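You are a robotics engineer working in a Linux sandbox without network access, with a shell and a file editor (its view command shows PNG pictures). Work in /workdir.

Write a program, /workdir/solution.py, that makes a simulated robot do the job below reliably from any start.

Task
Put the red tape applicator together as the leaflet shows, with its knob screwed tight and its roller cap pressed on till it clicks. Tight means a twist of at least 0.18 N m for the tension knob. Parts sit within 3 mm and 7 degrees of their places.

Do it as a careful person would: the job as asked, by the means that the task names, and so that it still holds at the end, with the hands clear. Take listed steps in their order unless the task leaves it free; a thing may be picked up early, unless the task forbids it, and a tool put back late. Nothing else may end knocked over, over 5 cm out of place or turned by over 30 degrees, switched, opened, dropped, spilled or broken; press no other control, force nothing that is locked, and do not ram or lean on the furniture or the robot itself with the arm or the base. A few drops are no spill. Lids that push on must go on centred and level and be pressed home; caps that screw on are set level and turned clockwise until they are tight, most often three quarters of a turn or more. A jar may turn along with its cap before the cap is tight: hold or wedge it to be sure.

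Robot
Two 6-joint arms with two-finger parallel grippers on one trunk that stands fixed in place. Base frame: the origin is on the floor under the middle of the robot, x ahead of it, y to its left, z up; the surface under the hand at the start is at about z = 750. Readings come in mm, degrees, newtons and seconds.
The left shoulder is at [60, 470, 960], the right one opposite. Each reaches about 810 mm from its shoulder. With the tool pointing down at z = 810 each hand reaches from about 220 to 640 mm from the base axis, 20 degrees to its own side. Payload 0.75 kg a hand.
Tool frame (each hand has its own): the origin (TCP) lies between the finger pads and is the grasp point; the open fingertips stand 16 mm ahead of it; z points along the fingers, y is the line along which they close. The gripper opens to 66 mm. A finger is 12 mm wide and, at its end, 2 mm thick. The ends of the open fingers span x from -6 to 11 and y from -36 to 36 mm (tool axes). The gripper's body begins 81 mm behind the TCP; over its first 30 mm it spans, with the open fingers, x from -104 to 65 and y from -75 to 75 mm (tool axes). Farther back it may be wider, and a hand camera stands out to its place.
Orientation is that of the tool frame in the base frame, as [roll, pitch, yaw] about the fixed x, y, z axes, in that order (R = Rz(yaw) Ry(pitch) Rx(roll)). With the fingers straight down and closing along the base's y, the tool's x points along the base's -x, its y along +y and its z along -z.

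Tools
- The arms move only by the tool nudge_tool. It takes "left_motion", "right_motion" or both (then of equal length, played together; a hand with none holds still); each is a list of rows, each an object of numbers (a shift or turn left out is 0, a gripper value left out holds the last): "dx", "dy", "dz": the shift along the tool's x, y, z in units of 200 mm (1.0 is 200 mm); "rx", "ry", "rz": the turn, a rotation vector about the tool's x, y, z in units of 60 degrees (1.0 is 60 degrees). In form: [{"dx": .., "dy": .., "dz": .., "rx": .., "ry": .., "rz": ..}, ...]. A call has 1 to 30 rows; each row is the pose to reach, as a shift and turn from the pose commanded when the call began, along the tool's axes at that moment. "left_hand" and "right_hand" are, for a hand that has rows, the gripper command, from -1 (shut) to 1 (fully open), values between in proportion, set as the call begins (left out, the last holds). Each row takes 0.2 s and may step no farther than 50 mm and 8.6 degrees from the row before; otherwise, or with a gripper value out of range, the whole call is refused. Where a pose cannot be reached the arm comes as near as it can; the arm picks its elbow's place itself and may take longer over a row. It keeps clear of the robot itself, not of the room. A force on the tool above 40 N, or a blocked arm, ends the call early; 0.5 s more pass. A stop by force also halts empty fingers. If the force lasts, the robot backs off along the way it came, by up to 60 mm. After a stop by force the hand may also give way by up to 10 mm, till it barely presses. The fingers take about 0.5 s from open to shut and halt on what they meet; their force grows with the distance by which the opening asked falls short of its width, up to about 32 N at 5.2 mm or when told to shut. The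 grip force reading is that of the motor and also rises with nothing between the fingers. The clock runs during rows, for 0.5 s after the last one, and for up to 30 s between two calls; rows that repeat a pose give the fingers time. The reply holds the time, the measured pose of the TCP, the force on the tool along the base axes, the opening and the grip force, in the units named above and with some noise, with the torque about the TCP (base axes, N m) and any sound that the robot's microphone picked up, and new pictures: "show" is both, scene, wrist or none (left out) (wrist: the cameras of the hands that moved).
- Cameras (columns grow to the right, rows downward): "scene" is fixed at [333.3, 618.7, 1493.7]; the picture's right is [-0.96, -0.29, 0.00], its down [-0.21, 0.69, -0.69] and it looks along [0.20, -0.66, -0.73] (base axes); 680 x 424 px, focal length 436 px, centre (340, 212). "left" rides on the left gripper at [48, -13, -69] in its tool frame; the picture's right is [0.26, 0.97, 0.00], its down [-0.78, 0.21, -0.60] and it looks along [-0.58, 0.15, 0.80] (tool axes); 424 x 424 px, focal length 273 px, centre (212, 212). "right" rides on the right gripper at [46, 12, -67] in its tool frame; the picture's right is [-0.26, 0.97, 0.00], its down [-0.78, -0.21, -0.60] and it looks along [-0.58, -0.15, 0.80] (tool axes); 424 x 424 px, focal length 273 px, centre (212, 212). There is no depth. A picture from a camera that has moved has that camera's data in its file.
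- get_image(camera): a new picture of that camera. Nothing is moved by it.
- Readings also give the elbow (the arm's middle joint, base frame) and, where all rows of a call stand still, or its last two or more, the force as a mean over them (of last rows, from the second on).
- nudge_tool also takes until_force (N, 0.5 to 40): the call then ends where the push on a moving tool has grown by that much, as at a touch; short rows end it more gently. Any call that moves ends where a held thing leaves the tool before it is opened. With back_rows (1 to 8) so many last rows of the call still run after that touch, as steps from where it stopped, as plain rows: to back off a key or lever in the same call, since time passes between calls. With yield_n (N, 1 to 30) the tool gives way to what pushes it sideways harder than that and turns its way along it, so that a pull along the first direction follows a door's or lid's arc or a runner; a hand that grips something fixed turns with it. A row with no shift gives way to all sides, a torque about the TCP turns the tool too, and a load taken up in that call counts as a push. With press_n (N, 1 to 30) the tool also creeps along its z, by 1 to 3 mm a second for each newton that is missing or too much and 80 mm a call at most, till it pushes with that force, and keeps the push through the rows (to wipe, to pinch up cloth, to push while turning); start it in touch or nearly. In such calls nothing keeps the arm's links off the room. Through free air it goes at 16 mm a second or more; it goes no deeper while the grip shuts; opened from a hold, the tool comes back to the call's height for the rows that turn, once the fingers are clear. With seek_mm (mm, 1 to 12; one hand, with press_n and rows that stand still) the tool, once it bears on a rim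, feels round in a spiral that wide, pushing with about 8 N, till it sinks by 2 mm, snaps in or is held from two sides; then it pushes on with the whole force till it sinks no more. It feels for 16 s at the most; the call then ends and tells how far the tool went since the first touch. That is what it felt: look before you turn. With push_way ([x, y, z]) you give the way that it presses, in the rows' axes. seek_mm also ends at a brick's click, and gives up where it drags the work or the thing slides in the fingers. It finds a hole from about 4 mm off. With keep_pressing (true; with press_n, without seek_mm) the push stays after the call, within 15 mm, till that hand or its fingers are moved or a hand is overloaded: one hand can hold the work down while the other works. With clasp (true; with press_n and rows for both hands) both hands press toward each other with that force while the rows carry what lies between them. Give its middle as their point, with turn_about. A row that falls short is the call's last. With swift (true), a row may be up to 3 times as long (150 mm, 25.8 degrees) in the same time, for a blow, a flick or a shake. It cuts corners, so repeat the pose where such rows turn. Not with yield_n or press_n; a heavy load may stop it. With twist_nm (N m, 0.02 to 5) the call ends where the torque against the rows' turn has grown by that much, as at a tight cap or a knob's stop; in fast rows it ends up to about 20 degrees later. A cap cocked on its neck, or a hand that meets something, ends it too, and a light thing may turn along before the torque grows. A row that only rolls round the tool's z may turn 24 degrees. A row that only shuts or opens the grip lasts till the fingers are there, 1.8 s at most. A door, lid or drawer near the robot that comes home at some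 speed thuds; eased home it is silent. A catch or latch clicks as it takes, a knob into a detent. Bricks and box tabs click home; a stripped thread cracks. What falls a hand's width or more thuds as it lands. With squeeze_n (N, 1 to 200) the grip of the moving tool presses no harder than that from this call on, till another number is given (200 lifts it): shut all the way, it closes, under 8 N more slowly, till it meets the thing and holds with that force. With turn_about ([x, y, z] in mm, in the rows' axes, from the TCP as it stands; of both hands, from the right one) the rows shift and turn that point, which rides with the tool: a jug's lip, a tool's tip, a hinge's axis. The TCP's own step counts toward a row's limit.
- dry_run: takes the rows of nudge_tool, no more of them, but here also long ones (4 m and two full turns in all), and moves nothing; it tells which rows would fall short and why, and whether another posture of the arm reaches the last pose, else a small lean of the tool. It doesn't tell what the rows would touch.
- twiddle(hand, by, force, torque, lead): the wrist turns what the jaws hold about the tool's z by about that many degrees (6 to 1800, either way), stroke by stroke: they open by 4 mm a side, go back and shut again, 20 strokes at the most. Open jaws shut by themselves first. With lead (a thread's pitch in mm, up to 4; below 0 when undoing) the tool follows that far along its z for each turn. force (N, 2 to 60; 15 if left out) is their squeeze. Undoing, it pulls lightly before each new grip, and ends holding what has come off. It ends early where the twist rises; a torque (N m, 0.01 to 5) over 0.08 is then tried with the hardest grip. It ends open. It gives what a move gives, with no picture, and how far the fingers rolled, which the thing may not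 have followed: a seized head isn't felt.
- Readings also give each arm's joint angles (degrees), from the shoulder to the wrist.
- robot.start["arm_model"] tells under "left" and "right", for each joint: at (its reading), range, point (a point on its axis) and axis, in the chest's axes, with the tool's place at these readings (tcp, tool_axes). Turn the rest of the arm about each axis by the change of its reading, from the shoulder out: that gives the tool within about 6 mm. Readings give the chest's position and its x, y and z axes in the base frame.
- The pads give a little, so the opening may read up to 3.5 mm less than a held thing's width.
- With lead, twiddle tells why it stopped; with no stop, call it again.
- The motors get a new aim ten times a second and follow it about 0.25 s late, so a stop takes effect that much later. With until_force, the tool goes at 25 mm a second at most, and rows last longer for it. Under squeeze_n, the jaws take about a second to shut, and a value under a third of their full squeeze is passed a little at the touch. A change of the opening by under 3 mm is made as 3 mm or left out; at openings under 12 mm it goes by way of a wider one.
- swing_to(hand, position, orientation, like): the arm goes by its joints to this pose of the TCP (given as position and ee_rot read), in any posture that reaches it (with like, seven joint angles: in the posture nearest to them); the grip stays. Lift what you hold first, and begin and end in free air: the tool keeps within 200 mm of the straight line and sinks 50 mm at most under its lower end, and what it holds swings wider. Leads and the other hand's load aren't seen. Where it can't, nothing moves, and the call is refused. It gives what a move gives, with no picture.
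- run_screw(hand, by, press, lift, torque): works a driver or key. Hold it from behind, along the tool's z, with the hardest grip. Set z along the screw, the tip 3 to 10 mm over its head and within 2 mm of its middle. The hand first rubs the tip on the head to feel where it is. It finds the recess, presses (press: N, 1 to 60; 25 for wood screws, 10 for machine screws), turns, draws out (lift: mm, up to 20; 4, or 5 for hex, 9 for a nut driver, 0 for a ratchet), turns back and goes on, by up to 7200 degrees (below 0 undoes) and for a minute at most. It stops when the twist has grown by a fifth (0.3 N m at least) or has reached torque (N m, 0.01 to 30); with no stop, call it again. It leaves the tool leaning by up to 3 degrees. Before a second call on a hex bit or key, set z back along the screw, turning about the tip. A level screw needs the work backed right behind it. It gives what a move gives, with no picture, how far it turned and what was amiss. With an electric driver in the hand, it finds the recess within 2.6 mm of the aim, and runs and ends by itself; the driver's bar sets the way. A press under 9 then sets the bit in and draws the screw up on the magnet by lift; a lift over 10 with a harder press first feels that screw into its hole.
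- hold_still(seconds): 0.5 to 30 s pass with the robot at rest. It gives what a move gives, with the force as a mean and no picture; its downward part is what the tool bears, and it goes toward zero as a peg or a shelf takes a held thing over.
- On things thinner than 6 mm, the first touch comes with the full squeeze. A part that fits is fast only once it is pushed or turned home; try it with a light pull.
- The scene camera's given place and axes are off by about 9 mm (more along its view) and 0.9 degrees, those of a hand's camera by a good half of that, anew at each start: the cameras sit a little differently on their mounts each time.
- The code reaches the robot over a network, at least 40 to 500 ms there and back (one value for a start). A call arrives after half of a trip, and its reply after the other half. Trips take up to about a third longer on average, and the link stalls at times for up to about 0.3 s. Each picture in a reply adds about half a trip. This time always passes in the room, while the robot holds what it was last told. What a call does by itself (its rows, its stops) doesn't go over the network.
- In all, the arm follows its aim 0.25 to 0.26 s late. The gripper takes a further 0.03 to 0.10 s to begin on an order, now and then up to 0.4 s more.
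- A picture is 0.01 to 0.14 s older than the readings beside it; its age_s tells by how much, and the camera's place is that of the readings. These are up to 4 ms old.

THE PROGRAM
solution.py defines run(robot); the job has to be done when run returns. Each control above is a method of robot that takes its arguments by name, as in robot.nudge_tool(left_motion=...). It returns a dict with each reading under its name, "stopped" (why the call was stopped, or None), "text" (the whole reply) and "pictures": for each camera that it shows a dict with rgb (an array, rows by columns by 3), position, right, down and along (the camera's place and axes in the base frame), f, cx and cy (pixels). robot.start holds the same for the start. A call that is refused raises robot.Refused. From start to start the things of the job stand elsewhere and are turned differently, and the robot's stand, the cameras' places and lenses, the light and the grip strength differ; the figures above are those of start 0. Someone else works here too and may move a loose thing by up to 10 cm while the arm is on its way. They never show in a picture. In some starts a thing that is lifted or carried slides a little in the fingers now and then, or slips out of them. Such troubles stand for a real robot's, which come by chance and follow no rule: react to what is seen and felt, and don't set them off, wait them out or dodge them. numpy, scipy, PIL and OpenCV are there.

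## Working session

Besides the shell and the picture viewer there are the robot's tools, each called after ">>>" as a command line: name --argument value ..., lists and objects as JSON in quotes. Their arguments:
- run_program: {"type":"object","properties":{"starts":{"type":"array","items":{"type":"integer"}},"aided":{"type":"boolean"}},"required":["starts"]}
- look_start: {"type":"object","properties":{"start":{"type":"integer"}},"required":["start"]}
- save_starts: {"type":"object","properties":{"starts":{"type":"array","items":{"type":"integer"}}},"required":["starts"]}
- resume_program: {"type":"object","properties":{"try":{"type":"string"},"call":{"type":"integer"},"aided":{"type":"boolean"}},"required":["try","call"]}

Start 0 reads:
t: 0.0
left_position: [331.9, 120.4, 999.2]
left_ee_rot: [179.0, -0.8, 179.7]
left_wrist_force: [-0.2, 0.6, 0.3]
left_torque: [0.0, -0.01, -0.02]
left_gripper_width: 66.1
left_grasp_force: 0.1
left_joint angles: [52.1, 17.8, 0.0, 77.6, 0.0, 85.9, 51.8]
left_elbow: [151.2, 353.0, 1227.1]
right_position: [325.6, -136.9, 1000.7]
right_ee_rot: [-179.1, -0.6, -179.9]
right_wrist_force: [-0.5, -0.8, 0.8]
right_torque: [-0.07, 0.01, 0.04]
right_gripper_width: 66.1
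right_grasp_force: 0.0
right_joint angles: [51.5, 14.4, 0.0, 82.5, -0.1, 84.3, 51.4]
right_elbow: [142.0, -367.2, 1236.0]
chest position: [0.0, 0.1, 960.2]
chest axes: [[1.0, 0.0, 0.0], [0.0, 1.0, 0.0], [0.0, 0.0, 1.0]]
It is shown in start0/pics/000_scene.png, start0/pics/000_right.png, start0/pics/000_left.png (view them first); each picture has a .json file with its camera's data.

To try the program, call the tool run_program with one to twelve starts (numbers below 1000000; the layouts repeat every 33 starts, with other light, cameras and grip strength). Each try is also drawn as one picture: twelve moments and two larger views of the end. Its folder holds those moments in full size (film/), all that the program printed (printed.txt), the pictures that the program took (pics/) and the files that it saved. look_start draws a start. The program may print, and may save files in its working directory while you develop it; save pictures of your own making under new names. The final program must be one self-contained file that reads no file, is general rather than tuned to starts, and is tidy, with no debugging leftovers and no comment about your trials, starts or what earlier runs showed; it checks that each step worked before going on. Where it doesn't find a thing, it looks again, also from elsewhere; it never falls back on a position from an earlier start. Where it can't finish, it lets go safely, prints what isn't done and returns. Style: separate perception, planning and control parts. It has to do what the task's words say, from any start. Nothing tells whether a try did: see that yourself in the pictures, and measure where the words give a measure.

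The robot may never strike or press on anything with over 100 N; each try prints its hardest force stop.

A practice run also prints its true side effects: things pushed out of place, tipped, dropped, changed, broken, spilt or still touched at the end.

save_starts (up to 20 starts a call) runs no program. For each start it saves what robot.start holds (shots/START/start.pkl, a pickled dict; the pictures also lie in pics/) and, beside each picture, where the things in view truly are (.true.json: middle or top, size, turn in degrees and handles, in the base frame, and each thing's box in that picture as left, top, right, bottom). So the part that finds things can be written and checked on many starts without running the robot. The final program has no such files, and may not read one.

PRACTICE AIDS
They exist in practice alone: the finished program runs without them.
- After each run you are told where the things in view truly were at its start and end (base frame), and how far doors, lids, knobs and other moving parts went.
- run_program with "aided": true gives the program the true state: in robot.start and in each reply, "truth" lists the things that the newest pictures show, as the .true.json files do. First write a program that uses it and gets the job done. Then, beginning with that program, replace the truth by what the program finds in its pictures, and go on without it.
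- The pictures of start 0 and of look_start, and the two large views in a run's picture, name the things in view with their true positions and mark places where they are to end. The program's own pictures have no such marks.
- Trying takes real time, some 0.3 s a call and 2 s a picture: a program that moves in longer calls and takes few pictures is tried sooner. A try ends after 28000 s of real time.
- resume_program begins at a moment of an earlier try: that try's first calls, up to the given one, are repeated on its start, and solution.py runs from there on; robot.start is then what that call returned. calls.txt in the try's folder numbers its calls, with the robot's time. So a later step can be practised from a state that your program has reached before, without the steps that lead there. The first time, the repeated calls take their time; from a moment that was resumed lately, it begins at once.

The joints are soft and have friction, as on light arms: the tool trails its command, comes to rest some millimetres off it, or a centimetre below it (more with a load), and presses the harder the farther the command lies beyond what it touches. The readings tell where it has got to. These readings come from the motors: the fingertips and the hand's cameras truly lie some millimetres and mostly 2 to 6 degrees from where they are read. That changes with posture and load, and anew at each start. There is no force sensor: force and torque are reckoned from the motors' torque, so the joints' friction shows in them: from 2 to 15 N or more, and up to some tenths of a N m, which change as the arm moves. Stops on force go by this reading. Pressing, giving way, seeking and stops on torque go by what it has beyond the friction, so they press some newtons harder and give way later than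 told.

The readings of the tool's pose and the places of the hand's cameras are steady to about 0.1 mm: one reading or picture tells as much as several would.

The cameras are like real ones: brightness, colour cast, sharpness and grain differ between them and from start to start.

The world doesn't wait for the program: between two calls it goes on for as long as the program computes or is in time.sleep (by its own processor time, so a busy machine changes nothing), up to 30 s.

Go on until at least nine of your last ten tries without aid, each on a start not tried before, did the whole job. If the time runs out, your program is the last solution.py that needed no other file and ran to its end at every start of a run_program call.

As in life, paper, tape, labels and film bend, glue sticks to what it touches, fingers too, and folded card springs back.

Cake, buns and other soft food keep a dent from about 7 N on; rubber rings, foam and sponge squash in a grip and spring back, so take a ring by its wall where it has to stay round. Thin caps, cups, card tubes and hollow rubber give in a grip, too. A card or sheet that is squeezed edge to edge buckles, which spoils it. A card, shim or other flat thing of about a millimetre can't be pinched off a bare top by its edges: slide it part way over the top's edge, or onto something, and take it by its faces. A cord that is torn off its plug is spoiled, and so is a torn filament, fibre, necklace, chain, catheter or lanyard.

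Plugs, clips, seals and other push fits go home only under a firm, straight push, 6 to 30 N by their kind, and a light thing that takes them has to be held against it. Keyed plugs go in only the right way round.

```bash
cd /workdir; ls -laR . | head -50; cat start0/pics/*.json; nproc; free -g; python3 -c "import numpy, scipy, cv2, PIL; print(numpy.__version__, scipy.__version__, cv2.__version__, PIL.__version__)"; python3 --version
```

```text
.:
total 16
drwxr-xr-x  4 agent agent 4096 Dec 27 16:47 .
drwxr-xr-x 22 root  root  4096 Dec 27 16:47 ..
drwxr-xr-x  2 agent agent 4096 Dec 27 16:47 pics
drwxr-xr-x  3 agent agent 4096 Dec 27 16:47 start0

./pics:
total 8
drwxr-xr-x 2 agent agent 4096 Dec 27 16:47 .
drwxr-xr-x 4 agent agent 4096 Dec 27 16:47 ..

./start0:
total 12
drwxr-xr-x 3 agent agent 4096 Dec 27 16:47 .
drwxr-xr-x 4 agent agent 4096 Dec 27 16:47 ..
drwxr-xr-x 2 agent agent 4096 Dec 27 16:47 pics

./start0/pics:
total 884
drwxr-xr-x 2 agent agent   4096 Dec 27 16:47 .
drwxr-xr-x 3 agent agent   4096 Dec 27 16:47 ..
-rw-r--r-- 1 agent agent    195 Jan  1  1970 000_left.json
-rw-r--r-- 1 agent agent 205035 Jan  1  1970 000_left.png
-rw-r--r-- 1 agent agent    199 Jan  1  1970 000_right.json
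-rw-r--r-- 1 agent agent 258532 Jan  1  1970 000_right.png
-rw-r--r-- 1 agent agent    196 Jan  1  1970 000_scene.json
-rw-r--r-- 1 agent agent 410977 Jan  1  1970 000_scene.png
{"position": [285.1, 107.4, 1069.6], "right": [-0.2505, 0.9679, 0.0206], "down": [0.7847, 0.1905, 0.5899], "along": [0.567, 0.1639, -0.8072], "f": 273.2, "cx": 212.0, "cy": 212.0, "age_s": 0.086}{"position": [280.7, -122.7, 1068.0], "right": [0.2558, 0.9665, -0.0174], "down": [0.7821, -0.1964, 0.5914], "along": [0.5682, -0.1648, -0.8062], "f": 273.2, "cx": 212.0, "cy": 212.0, "age_s": 0.094}{"position": [333.3, 618.7, 1493.7], "right": [-0.9581, -0.2863, 0.0], "down": [-0.2076, 0.6947, -0.6887], "along": [0.1972, -0.6598, -0.7251], "f": 435.7, "cx": 340.0, "cy": 212.0, "age_s": 0.09}2
               total        used        free      shared  buff/cache   available
Mem:               3           0           3           0           0           3
Swap:              0           0           0
2.3.5 1.16.1 4.12.0 12.3.0
Python 3.13.15
```

View /workdir/start0/pics/000_scene.png

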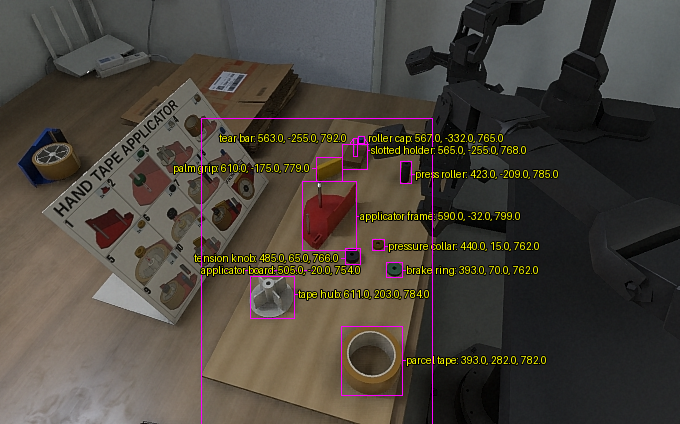

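View /workdir/start0/pics/000_right.png

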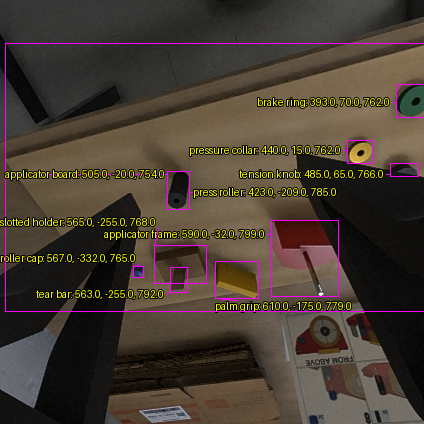

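View /workdir/start0/pics/000_left.png

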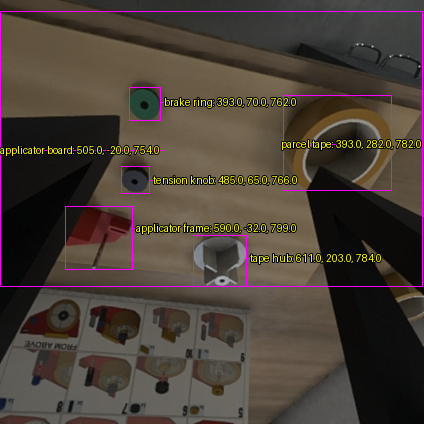

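>>> save_starts --starts '[0,1,2,3,4,5,6,7,8,9,10,11,12,13,14,15,16,17,18,19]'

```text
shots/0: start.pkl, pics/000_scene.true.json, pics/000_right.true.json, pics/000_left.true.json
shots/1: start.pkl, pics/000_scene.true.json, pics/000_right.true.json, pics/000_left.true.json
shots/2: start.pkl, pics/000_scene.true.json, pics/000_right.true.json, pics/000_left.true.json
shots/3: start.pkl, pics/000_scene.true.json, pics/000_right.true.json, pics/000_left.true.json
shots/4: start.pkl, pics/000_scene.true.json, pics/000_right.true.json, pics/000_left.true.json
shots/5: start.pkl, pics/000_scene.true.json, pics/000_right.true.json, pics/000_left.true.json
shots/6: start.pkl, pics/000_scene.true.json, pics/000_right.true.json, pics/000_left.true.json
shots/7: start.pkl, pics/000_scene.true.json, pics/000_right.true.json, pics/000_left.true.json
shots/8: start.pkl, pics/000_scene.true.json, pics/000_right.true.json, pics/000_left.true.json
shots/9: start.pkl, pics/000_scene.true.json, pics/000_right.true.json, pics/000_left.true.json
shots/10: start.pkl, pics/000_scene.true.json, pics/000_right.true.json, pics/000_left.true.json
shots/11: start.pkl, pics/000_scene.true.json, pics/000_right.true.json, pics/000_left.true.json
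shots/12: start.pkl, pics/000_scene.true.json, pics/000_right.true.json, pics/000_left.true.json
shots/13: start.pkl, pics/000_scene.true.json, pics/000_right.true.json, pics/000_left.true.json
shots/14: start.pkl, pics/000_scene.true.json, pics/000_right.true.json, pics/000_left.true.json
shots/15: start.pkl, pics/000_scene.true.json, pics/000_right.true.json, pics/000_left.true.json
shots/16: start.pkl, pics/000_scene.true.json, pics/000_right.true.json, pics/000_left.true.json
shots/17: start.pkl, pics/000_scene.true.json, pics/000_right.true.json, pics/000_left.true.json
shots/18: start.pkl, pics/000_scene.true.json, pics/000_right.true.json, pics/000_left.true.json
shots/19: start.pkl, pics/000_scene.true.json, pics/000_right.true.json, pics/000_left.true.json
```

```bash
cd /workdir; ls -R shots/0; cat shots/0/pics/000_scene.true.json; echo; python3 -c "
import pickle
d=pickle.load(open('shots/0/start.pkl','rb'))
for k,v in d.items():
    if k=='pictures':
        for c,p in v.items(): print(c,{a:(b.shape if hasattr(b,'shape') and b.ndim>1 else b) for a,b in p.items()})
    else: print(k,repr(v))
"
```

```text
shots/0:
pics
start.pkl

shots/0/pics:
000_left.json
000_left.png
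000_left.true.json
000_right.json
000_right.png
000_right.true.json
000_scene.json
000_scene.png
000_scene.true.json
{"time_s": 0.0, "things": [{"name": "applicator frame", "centre": [590.0, -32.0, 799.0], "size": [170.0, 102.0, 83.0], "yaw": 76.0, "tilt": 0, "foot_top_z": [758.0, 841.0], "box": [302, 181, 356, 250]}, {"name": "brake ring", "centre": [393.0, 70.0, 762.0], "size": [32.0, 30.0, 8.0], "yaw": 36.0, "tilt": 0, "foot_top_z": [758.0, 766.0], "box": [386, 262, 402, 277]}, {"name": "tape hub", "centre": [611.0, 203.0, 784.0], "size": [86.0, 82.0, 53.0], "yaw": -32.0, "tilt": 0, "foot_top_z": [758.0, 811.0], "box": [250, 276, 294, 318]}, {"name": "parcel tape", "centre": [393.0, 282.0, 782.0], "size": [101.0, 101.0, 48.0], "yaw": 0.0, "tilt": 0, "foot_top_z": [758.0, 806.0], "box": [341, 326, 402, 395]}, {"name": "pressure collar", "centre": [440.0, 15.0, 762.0], "size": [26.0, 25.0, 8.0], "yaw": -73.0, "tilt": 0, "foot_top_z": [758.0, 766.0], "box": [372, 239, 384, 250]}, {"name": "press roller", "centre": [423.0, -209.0, 785.0], "size": [22.0, 21.0, 54.0], "yaw": -177.0, "tilt": 0, "foot_top_z": [758.0, 812.0], "box": [400, 161, 411, 183]}, {"name": "tear bar", "centre": [563.0, -255.0, 792.0], "size": [20.0, 3.0, 60.0], "yaw": -90.0, "tilt": 3, "foot_top_z": [762.0, 822.0], "box": [353, 138, 357, 156]}, {"name": "palm grip", "centre": [610.0, -175.0, 779.0], "size": [70.0, 13.0, 42.0], "yaw": -130.0, "tilt": 0, "foot_top_z": [758.0, 800.0], "box": [316, 157, 342, 181]}, {"name": "tension knob", "centre": [485.0, 65.0, 766.0], "size": [32.0, 30.0, 16.0], "yaw": 125.0, "tilt": 0, "foot_top_z": [758.0, 774.0], "box": [345, 248, 360, 264]}, {"name": "roller cap", "centre": [567.0, -332.0, 765.0], "size": [15.0, 15.0, 14.0], "yaw": 1.0, "tilt": 0, "foot_top_z": [758.0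, 772.0], "box": [358, 136, 364, 143]}, {"name": "applicator board", "centre": [505.0, -20.0, 754.0], "size": [800.0, 330.0, 8.0], "yaw": -90.0, "tilt": 0, "foot_top_z": [750.0, 758.0], "box": [201, 118, 432, 424]}, {"name": "slotted holder", "centre": [565.0, -255.0, 768.0], "size": [70.0, 50.0, 20.0], "yaw": -90.0, "tilt": 0, "foot_top_z": [758.0, 778.0], "box": [342, 144, 367, 169]}]}
stopped None
text 't: 0.0\nleft_position: [331.9, 120.4, 999.2]\nleft_ee_rot: [179.0, -0.8, 179.7]\nleft_wrist_force: [-0.2, 0.6, 0.3]\nleft_torque: [0.0, -0.01, -0.02]\nleft_gripper_width: 66.1\nleft_grasp_force: 0.1\nleft_joint angles: [52.1, 17.8, 0.0, 77.6, 0.0, 85.9, 51.8]\nleft_elbow: [151.2, 353.0, 1227.1]\nright_position: [325.6, -136.9, 1000.7]\nright_ee_rot: [-179.1, -0.6, -179.9]\nright_wrist_force: [-0.5, -0.8, 0.8]\nright_torque: [-0.07, 0.01, 0.04]\nright_gripper_width: 66.1\nright_grasp_force: 0.0\nright_joint angles: [51.5, 14.4, 0.0, 82.5, -0.1, 84.3, 51.4]\nright_elbow: [142.0, -367.2, 1236.0]\nchest position: [0.0, 0.1, 960.2]\nchest axes: [[1.0, 0.0, 0.0], [0.0, 1.0, 0.0], [0.0, 0.0, 1.0]]'
t 0.0
left_position [331.9, 120.4, 999.2]
left_ee_rot [179.0, -0.8, 179.7]
left_wrist_force [-0.2, 0.6, 0.3]
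left_torque [0.0, -0.01, -0.02]
left_gripper_width 66.1
left_grasp_force 0.1
left_joint angles [52.1, 17.8, 0.0, 77.6, 0.0, 85.9, 51.8]
left_elbow [151.2, 353.0, 1227.1]
right_position [325.6, -136.9, 1000.7]
right_ee_rot [-179.1, -0.6, -179.9]
right_wrist_force [-0.5, -0.8, 0.8]
right_torque [-0.07, 0.01, 0.04]
right_gripper_width 66.1
right_grasp_force 0.0
right_joint angles [51.5, 14.4, 0.0, 82.5, -0.1, 84.3, 51.4]
right_elbow [142.0, -367.2, 1236.0]
chest position [0.0, 0.1, 960.2]
chest axes [[1.0, 0.0, 0.0], [0.0, 1.0, 0.0], [0.0, 0.0, 1.0]]
scene {'position': array([ 333.3,  618.7, 1493.7]), 'right': array([-0.9581, -0.2863,  0.    ]), 'down': array([-0.2076,  0.6947, -0.6887]), 'along': array([ 0.1972, -0.6598, -0.7251]), 'f': 435.7, 'cx': 340.0, 'cy': 212.0, 'age_s': 0.09, 'rgb': (424, 680, 3)}
right {'position': array([ 280.7, -122.7, 1068. ]), 'right': array([ 0.2558,  0.9665, -0.0174]), 'down': array([ 0.7821, -0.1964,  0.5914]), 'along': array([ 0.5682, -0.1648, -0.8062]), 'f': 273.2, 'cx': 212.0, 'cy': 212.0, 'age_s': 0.094, 'rgb': (424, 424, 3)}
left {'position': array([ 285.1,  107.4, 1069.6]), 'right': array([-0.2505,  0.9679,  0.0206]), 'down': array([0.7847, 0.1905, 0.5899]), 'along': array([ 0.567 ,  0.1639, -0.8072]), 'f': 273.2, 'cx': 212.0, 'cy': 212.0, 'age_s': 0.086, 'rgb': (424, 424, 3)}
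arm_model {'left': {'at': [52.1, 17.82, 0.01, 77.58, 0.04, 85.86, 51.78], 'range': [[-175.0, 175.0], [-104.0, 70.0], [0.0, 0.0], [2.0, 178.0], [-175.0, 175.0], [-105.0, 126.0], [-175.0, 175.0]], 'point': [[60.0, 470.0, -48.1], [60.0, 470.0, 0.0], [60.0, 470.0, 0.0], [151.2, 352.8, 267.4], [273.5, 195.7, 248.5], [334.7, 117.1, 239.1], [333.2, 118.9, 134.4]], 'axis': [[0.0, 0.0, -1.0], [0.7891, 0.6142, 0.0], [0.0, 0.0, 0.0], [0.7891, 0.6142, 0.0], [-0.6115, 0.7856, 0.0941], [0.7891, 0.6143, -0.0008], [0.0141, -0.0169, 0.9998]], 'slides': [False, False, False, False, False, False, False], 'tcp': [331.9, 120.5, 39.4], 'tool_axes': [[-0.9999, 0.0046, 0.0134], [0.0049, 0.9998, 0.0168], [-0.0133, 0.0169, -0.9998]]}, 'right': {'at': [51.48, 14.35, 0.0, 82.47, -0.06, 84.3, 51.37], 'range': [[-175.0, 175.0], [-104.0, 70.0], [0.0, 0.0], [2.0, 178.0], [-175.0, 175.0], [-105.0, 126.0], [-175.0, 175.0]], 'point': [[60.0, -470.0, -48.0], [60.0, -470.0, 0.0], [60.0, -470.0, 0.0], [142.2, -366.7, 275.9], [265.9, -211.3, 252.1], [327.8, -133.6, 240.2], [326.6, -135.3, 135.5]], 'axis': [[0.0, 0.0, 1.0], [-0.7824, 0.6228, 0.0], [0.0, 0.0, 0.0], [-0.7824, 0.6228, 0.0], [0.6184, 0.7768, -0.1188], [-0.7825, 0.6227, -0.0011], [-0.0113, -0.016, -0.9998]], 'slides': [False, False, False, False, False, False, False], 'tcp': [325.6, -136.8, 40.5], 'tool_axes': [[-0.9999, -0.0011, 0.0106], [-0.0013, 0.9999, -0.016], [-0.0106, -0.016, -0.9998]]}}
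```

```bash
cd /workdir; mkdir -p dev v; cat > dev/mont.py <<'E'
import sys, cv2, numpy as np
def mont(ims, cols, scale=1, labels=None):
    h=max(i.shape[0] for i in ims); w=max(i.shape[1] for i in ims)
    rows=(len(ims)+cols-1)//cols
    out=np.zeros((rows*h,cols*w,3),np.uint8)
    for k,i in enumerate(ims):
        i=i.copy()
        if labels: cv2.putText(i,str(labels[k]),(4,14),0,0.45,(0,255,255),1)
        out[k//cols*h:k//cols*h+i.shape[0],k%cols*w:k%cols*w+i.shape[1]]=i
    if scale!=1: out=cv2.resize(out,None,fx=scale,fy=scale,interpolation=cv2.INTER_CUBIC if scale>1 else cv2.INTER_AREA)
    return out
if __name__=='__main__':
    out=sys.argv[1]; cols=int(sys.argv[2]); sc=float(sys.argv[3])
    fs=sys.argv[4:]
    cv2.imwrite(out,mont([cv2.imread(f) for f in fs],cols,sc,['/'.join(f.split('/')[-3::2]) for f in fs]))
E
python3 dev/mont.py v/a.png 3 1 shots/{0,1,2,3,4,5,6,7,8}/pics/000_scene.png; python3 -c "
import cv2
i=cv2.imread('shots/0/pics/000_scene.png')[60:340,30:290]
cv2.imwrite('v/b.png',cv2.resize(i,None,fx=4,fy=4,interpolation=cv2.INTER_CUBIC))"
```

```text
(no output)
```

View /workdir/v/a.png

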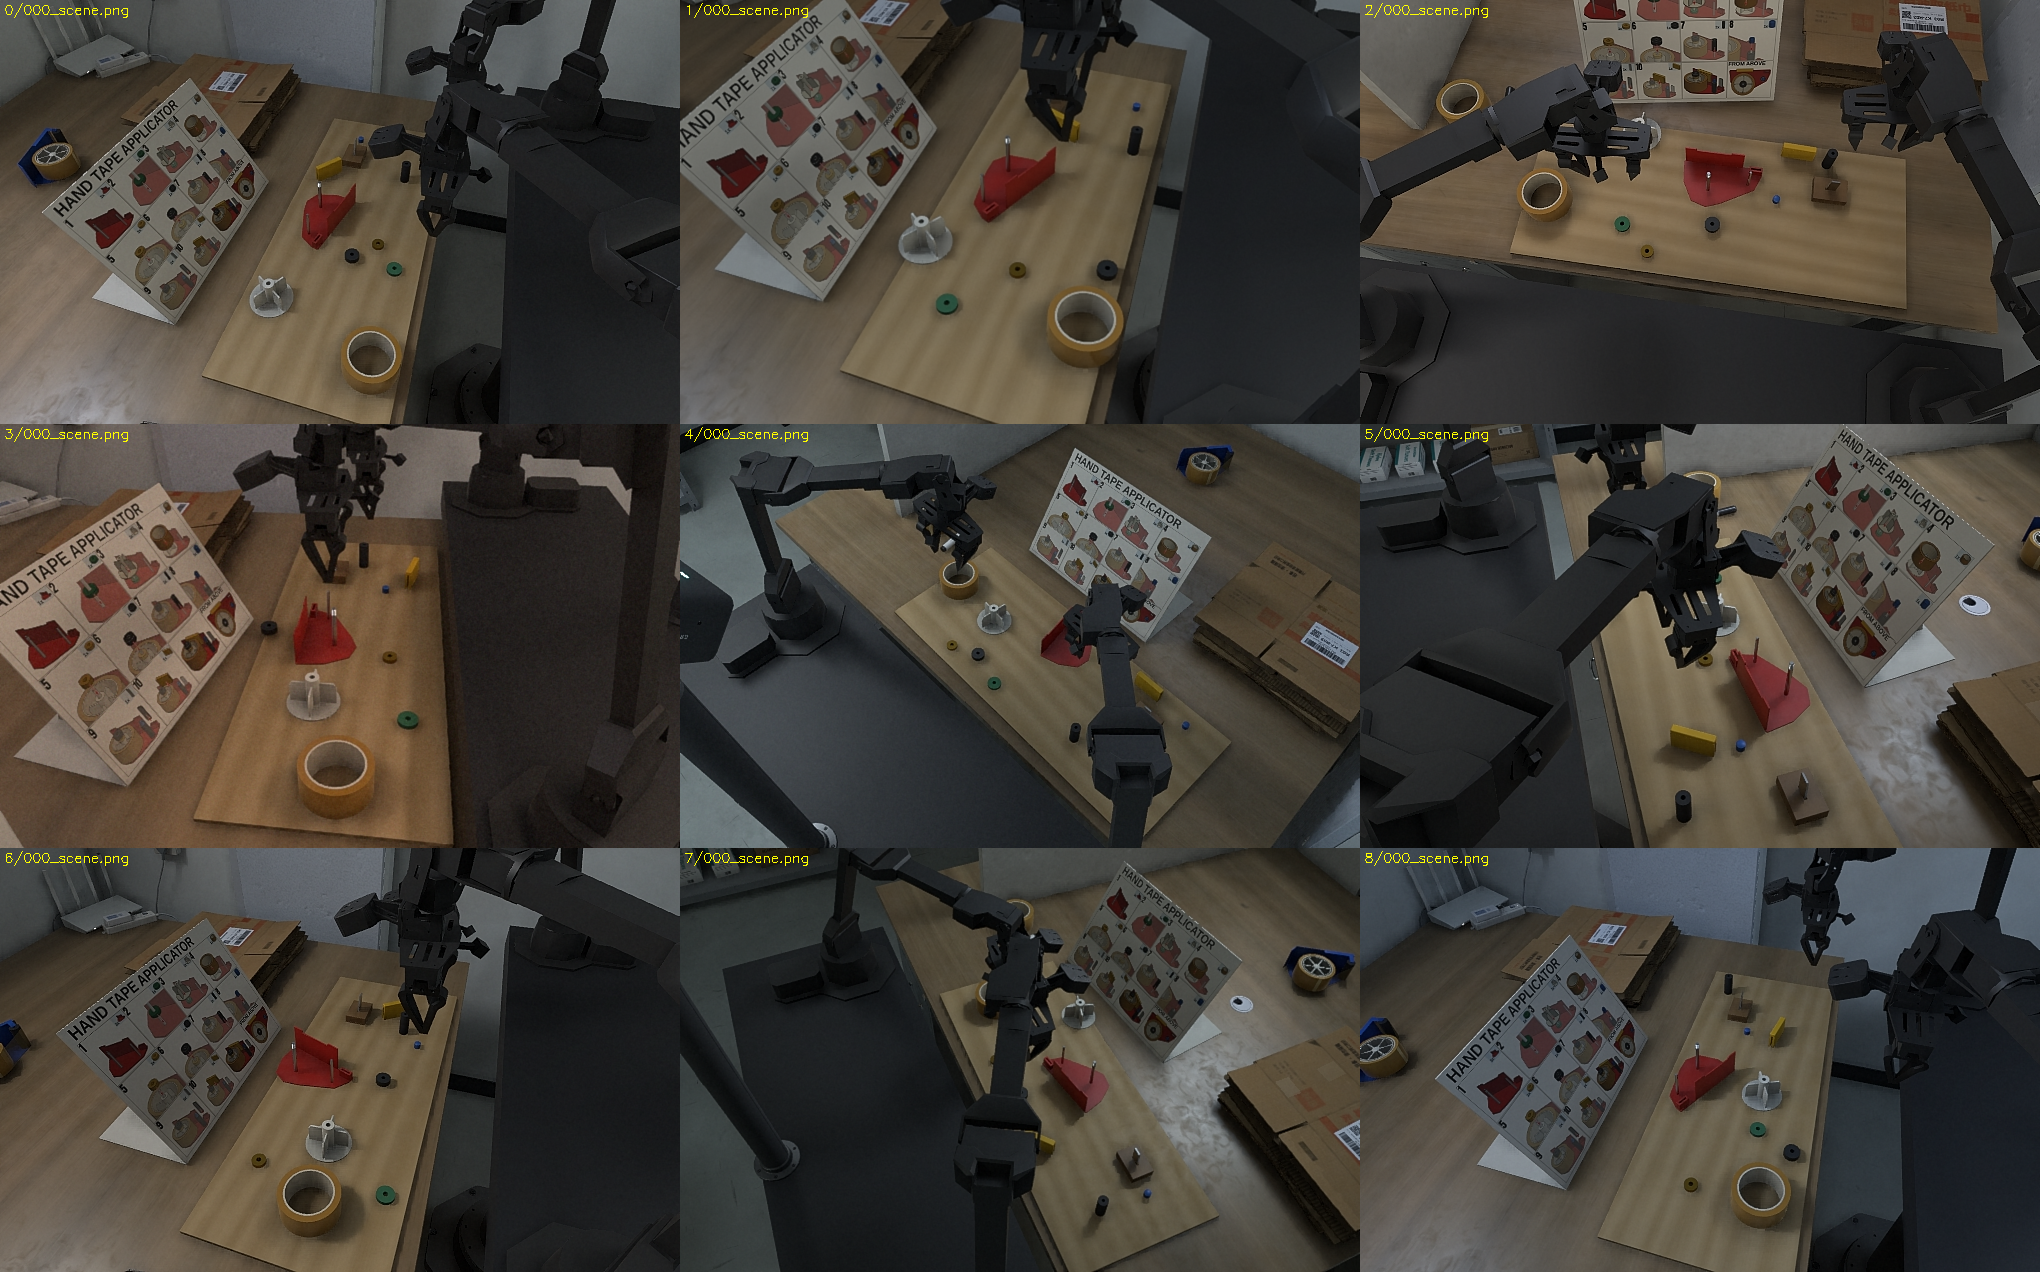

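View /workdir/v/b.png

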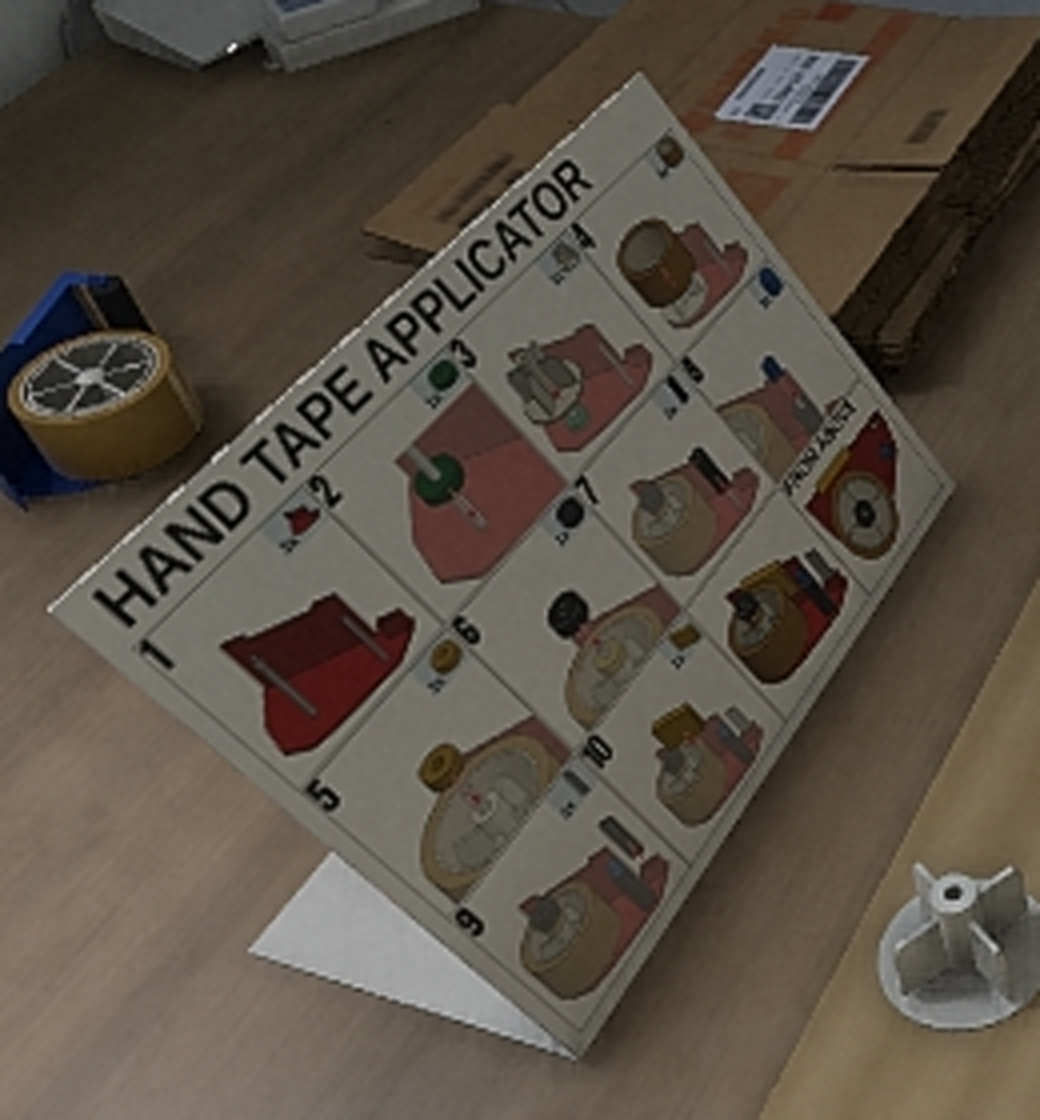

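>>> save_starts --starts '[20,21,22,23,24,25,26,27,28,29,30,31,32,33,34,35,36,37,38,39]'

```text
shots/20: start.pkl, pics/000_scene.true.json, pics/000_right.true.json, pics/000_left.true.json
shots/21: start.pkl, pics/000_scene.true.json, pics/000_right.true.json, pics/000_left.true.json
shots/22: start.pkl, pics/000_scene.true.json, pics/000_right.true.json, pics/000_left.true.json
shots/23: start.pkl, pics/000_scene.true.json, pics/000_right.true.json, pics/000_left.true.json
shots/24: start.pkl, pics/000_scene.true.json, pics/000_right.true.json, pics/000_left.true.json
shots/25: start.pkl, pics/000_scene.true.json, pics/000_right.true.json, pics/000_left.true.json
shots/26: start.pkl, pics/000_scene.true.json, pics/000_right.true.json, pics/000_left.true.json
shots/27: start.pkl, pics/000_scene.true.json, pics/000_right.true.json, pics/000_left.true.json
shots/28: start.pkl, pics/000_scene.true.json, pics/000_right.true.json, pics/000_left.true.json
shots/29: start.pkl, pics/000_scene.true.json, pics/000_right.true.json, pics/000_left.true.json
shots/30: start.pkl, pics/000_scene.true.json, pics/000_right.true.json, pics/000_left.true.json
shots/31: start.pkl, pics/000_scene.true.json, pics/000_right.true.json, pics/000_left.true.json
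shots/32: start.pkl, pics/000_scene.true.json, pics/000_right.true.json, pics/000_left.true.json
shots/33: start.pkl, pics/000_scene.true.json, pics/000_right.true.json, pics/000_left.true.json
shots/34: start.pkl, pics/000_scene.true.json, pics/000_right.true.json, pics/000_left.true.json
shots/35: start.pkl, pics/000_scene.true.json, pics/000_right.true.json, pics/000_left.true.json
shots/36: start.pkl, pics/000_scene.true.json, pics/000_right.true.json, pics/000_left.true.json
shots/37: start.pkl, pics/000_scene.true.json, pics/000_right.true.json, pics/000_left.true.json
shots/38: start.pkl, pics/000_scene.true.json, pics/000_right.true.json, pics/000_left.true.json
shots/39: start.pkl, pics/000_scene.true.json, pics/000_right.true.json, pics/000_left.true.json
```

>>> look_start --start 2

```text
t: 0.0
left_position: [338.9, 100.3, 1021.8]
left_ee_rot: [179.0, -0.8, 179.9]
left_wrist_force: [-0.5, -0.1, -0.6]
left_torque: [-0.03, -0.04, -0.02]
left_gripper_width: 66.0
left_grasp_force: 0.2
left_joint angles: [52.9, 22.0, 0.0, 67.0, 0.1, 92.4, 52.7]
left_elbow: [161.1, 336.1, 1216.0]
right_position: [437.8, -313.0, 1032.5]
right_ee_rot: [-179.7, -1.0, -179.9]
right_wrist_force: [0.0, -0.3, 0.0]
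right_torque: [-0.03, -0.01, 0.04]
right_gripper_width: 66.0
right_grasp_force: 0.0
right_joint angles: [22.5, 10.5, 0.0, 81.8, 0.1, 88.9, 22.4]
right_elbow: [164.8, -427.0, 1243.8]
chest position: [-0.1, 0.0, 959.9]
chest axes: [[1.0, 0.0, 0.0], [0.0, 1.0, 0.0], [0.0, 0.0, 1.0]]
pictures: runs/003_start2/pics/000_scene.png, runs/003_start2/pics/000_right.png, runs/003_start2/pics/000_left.png
```

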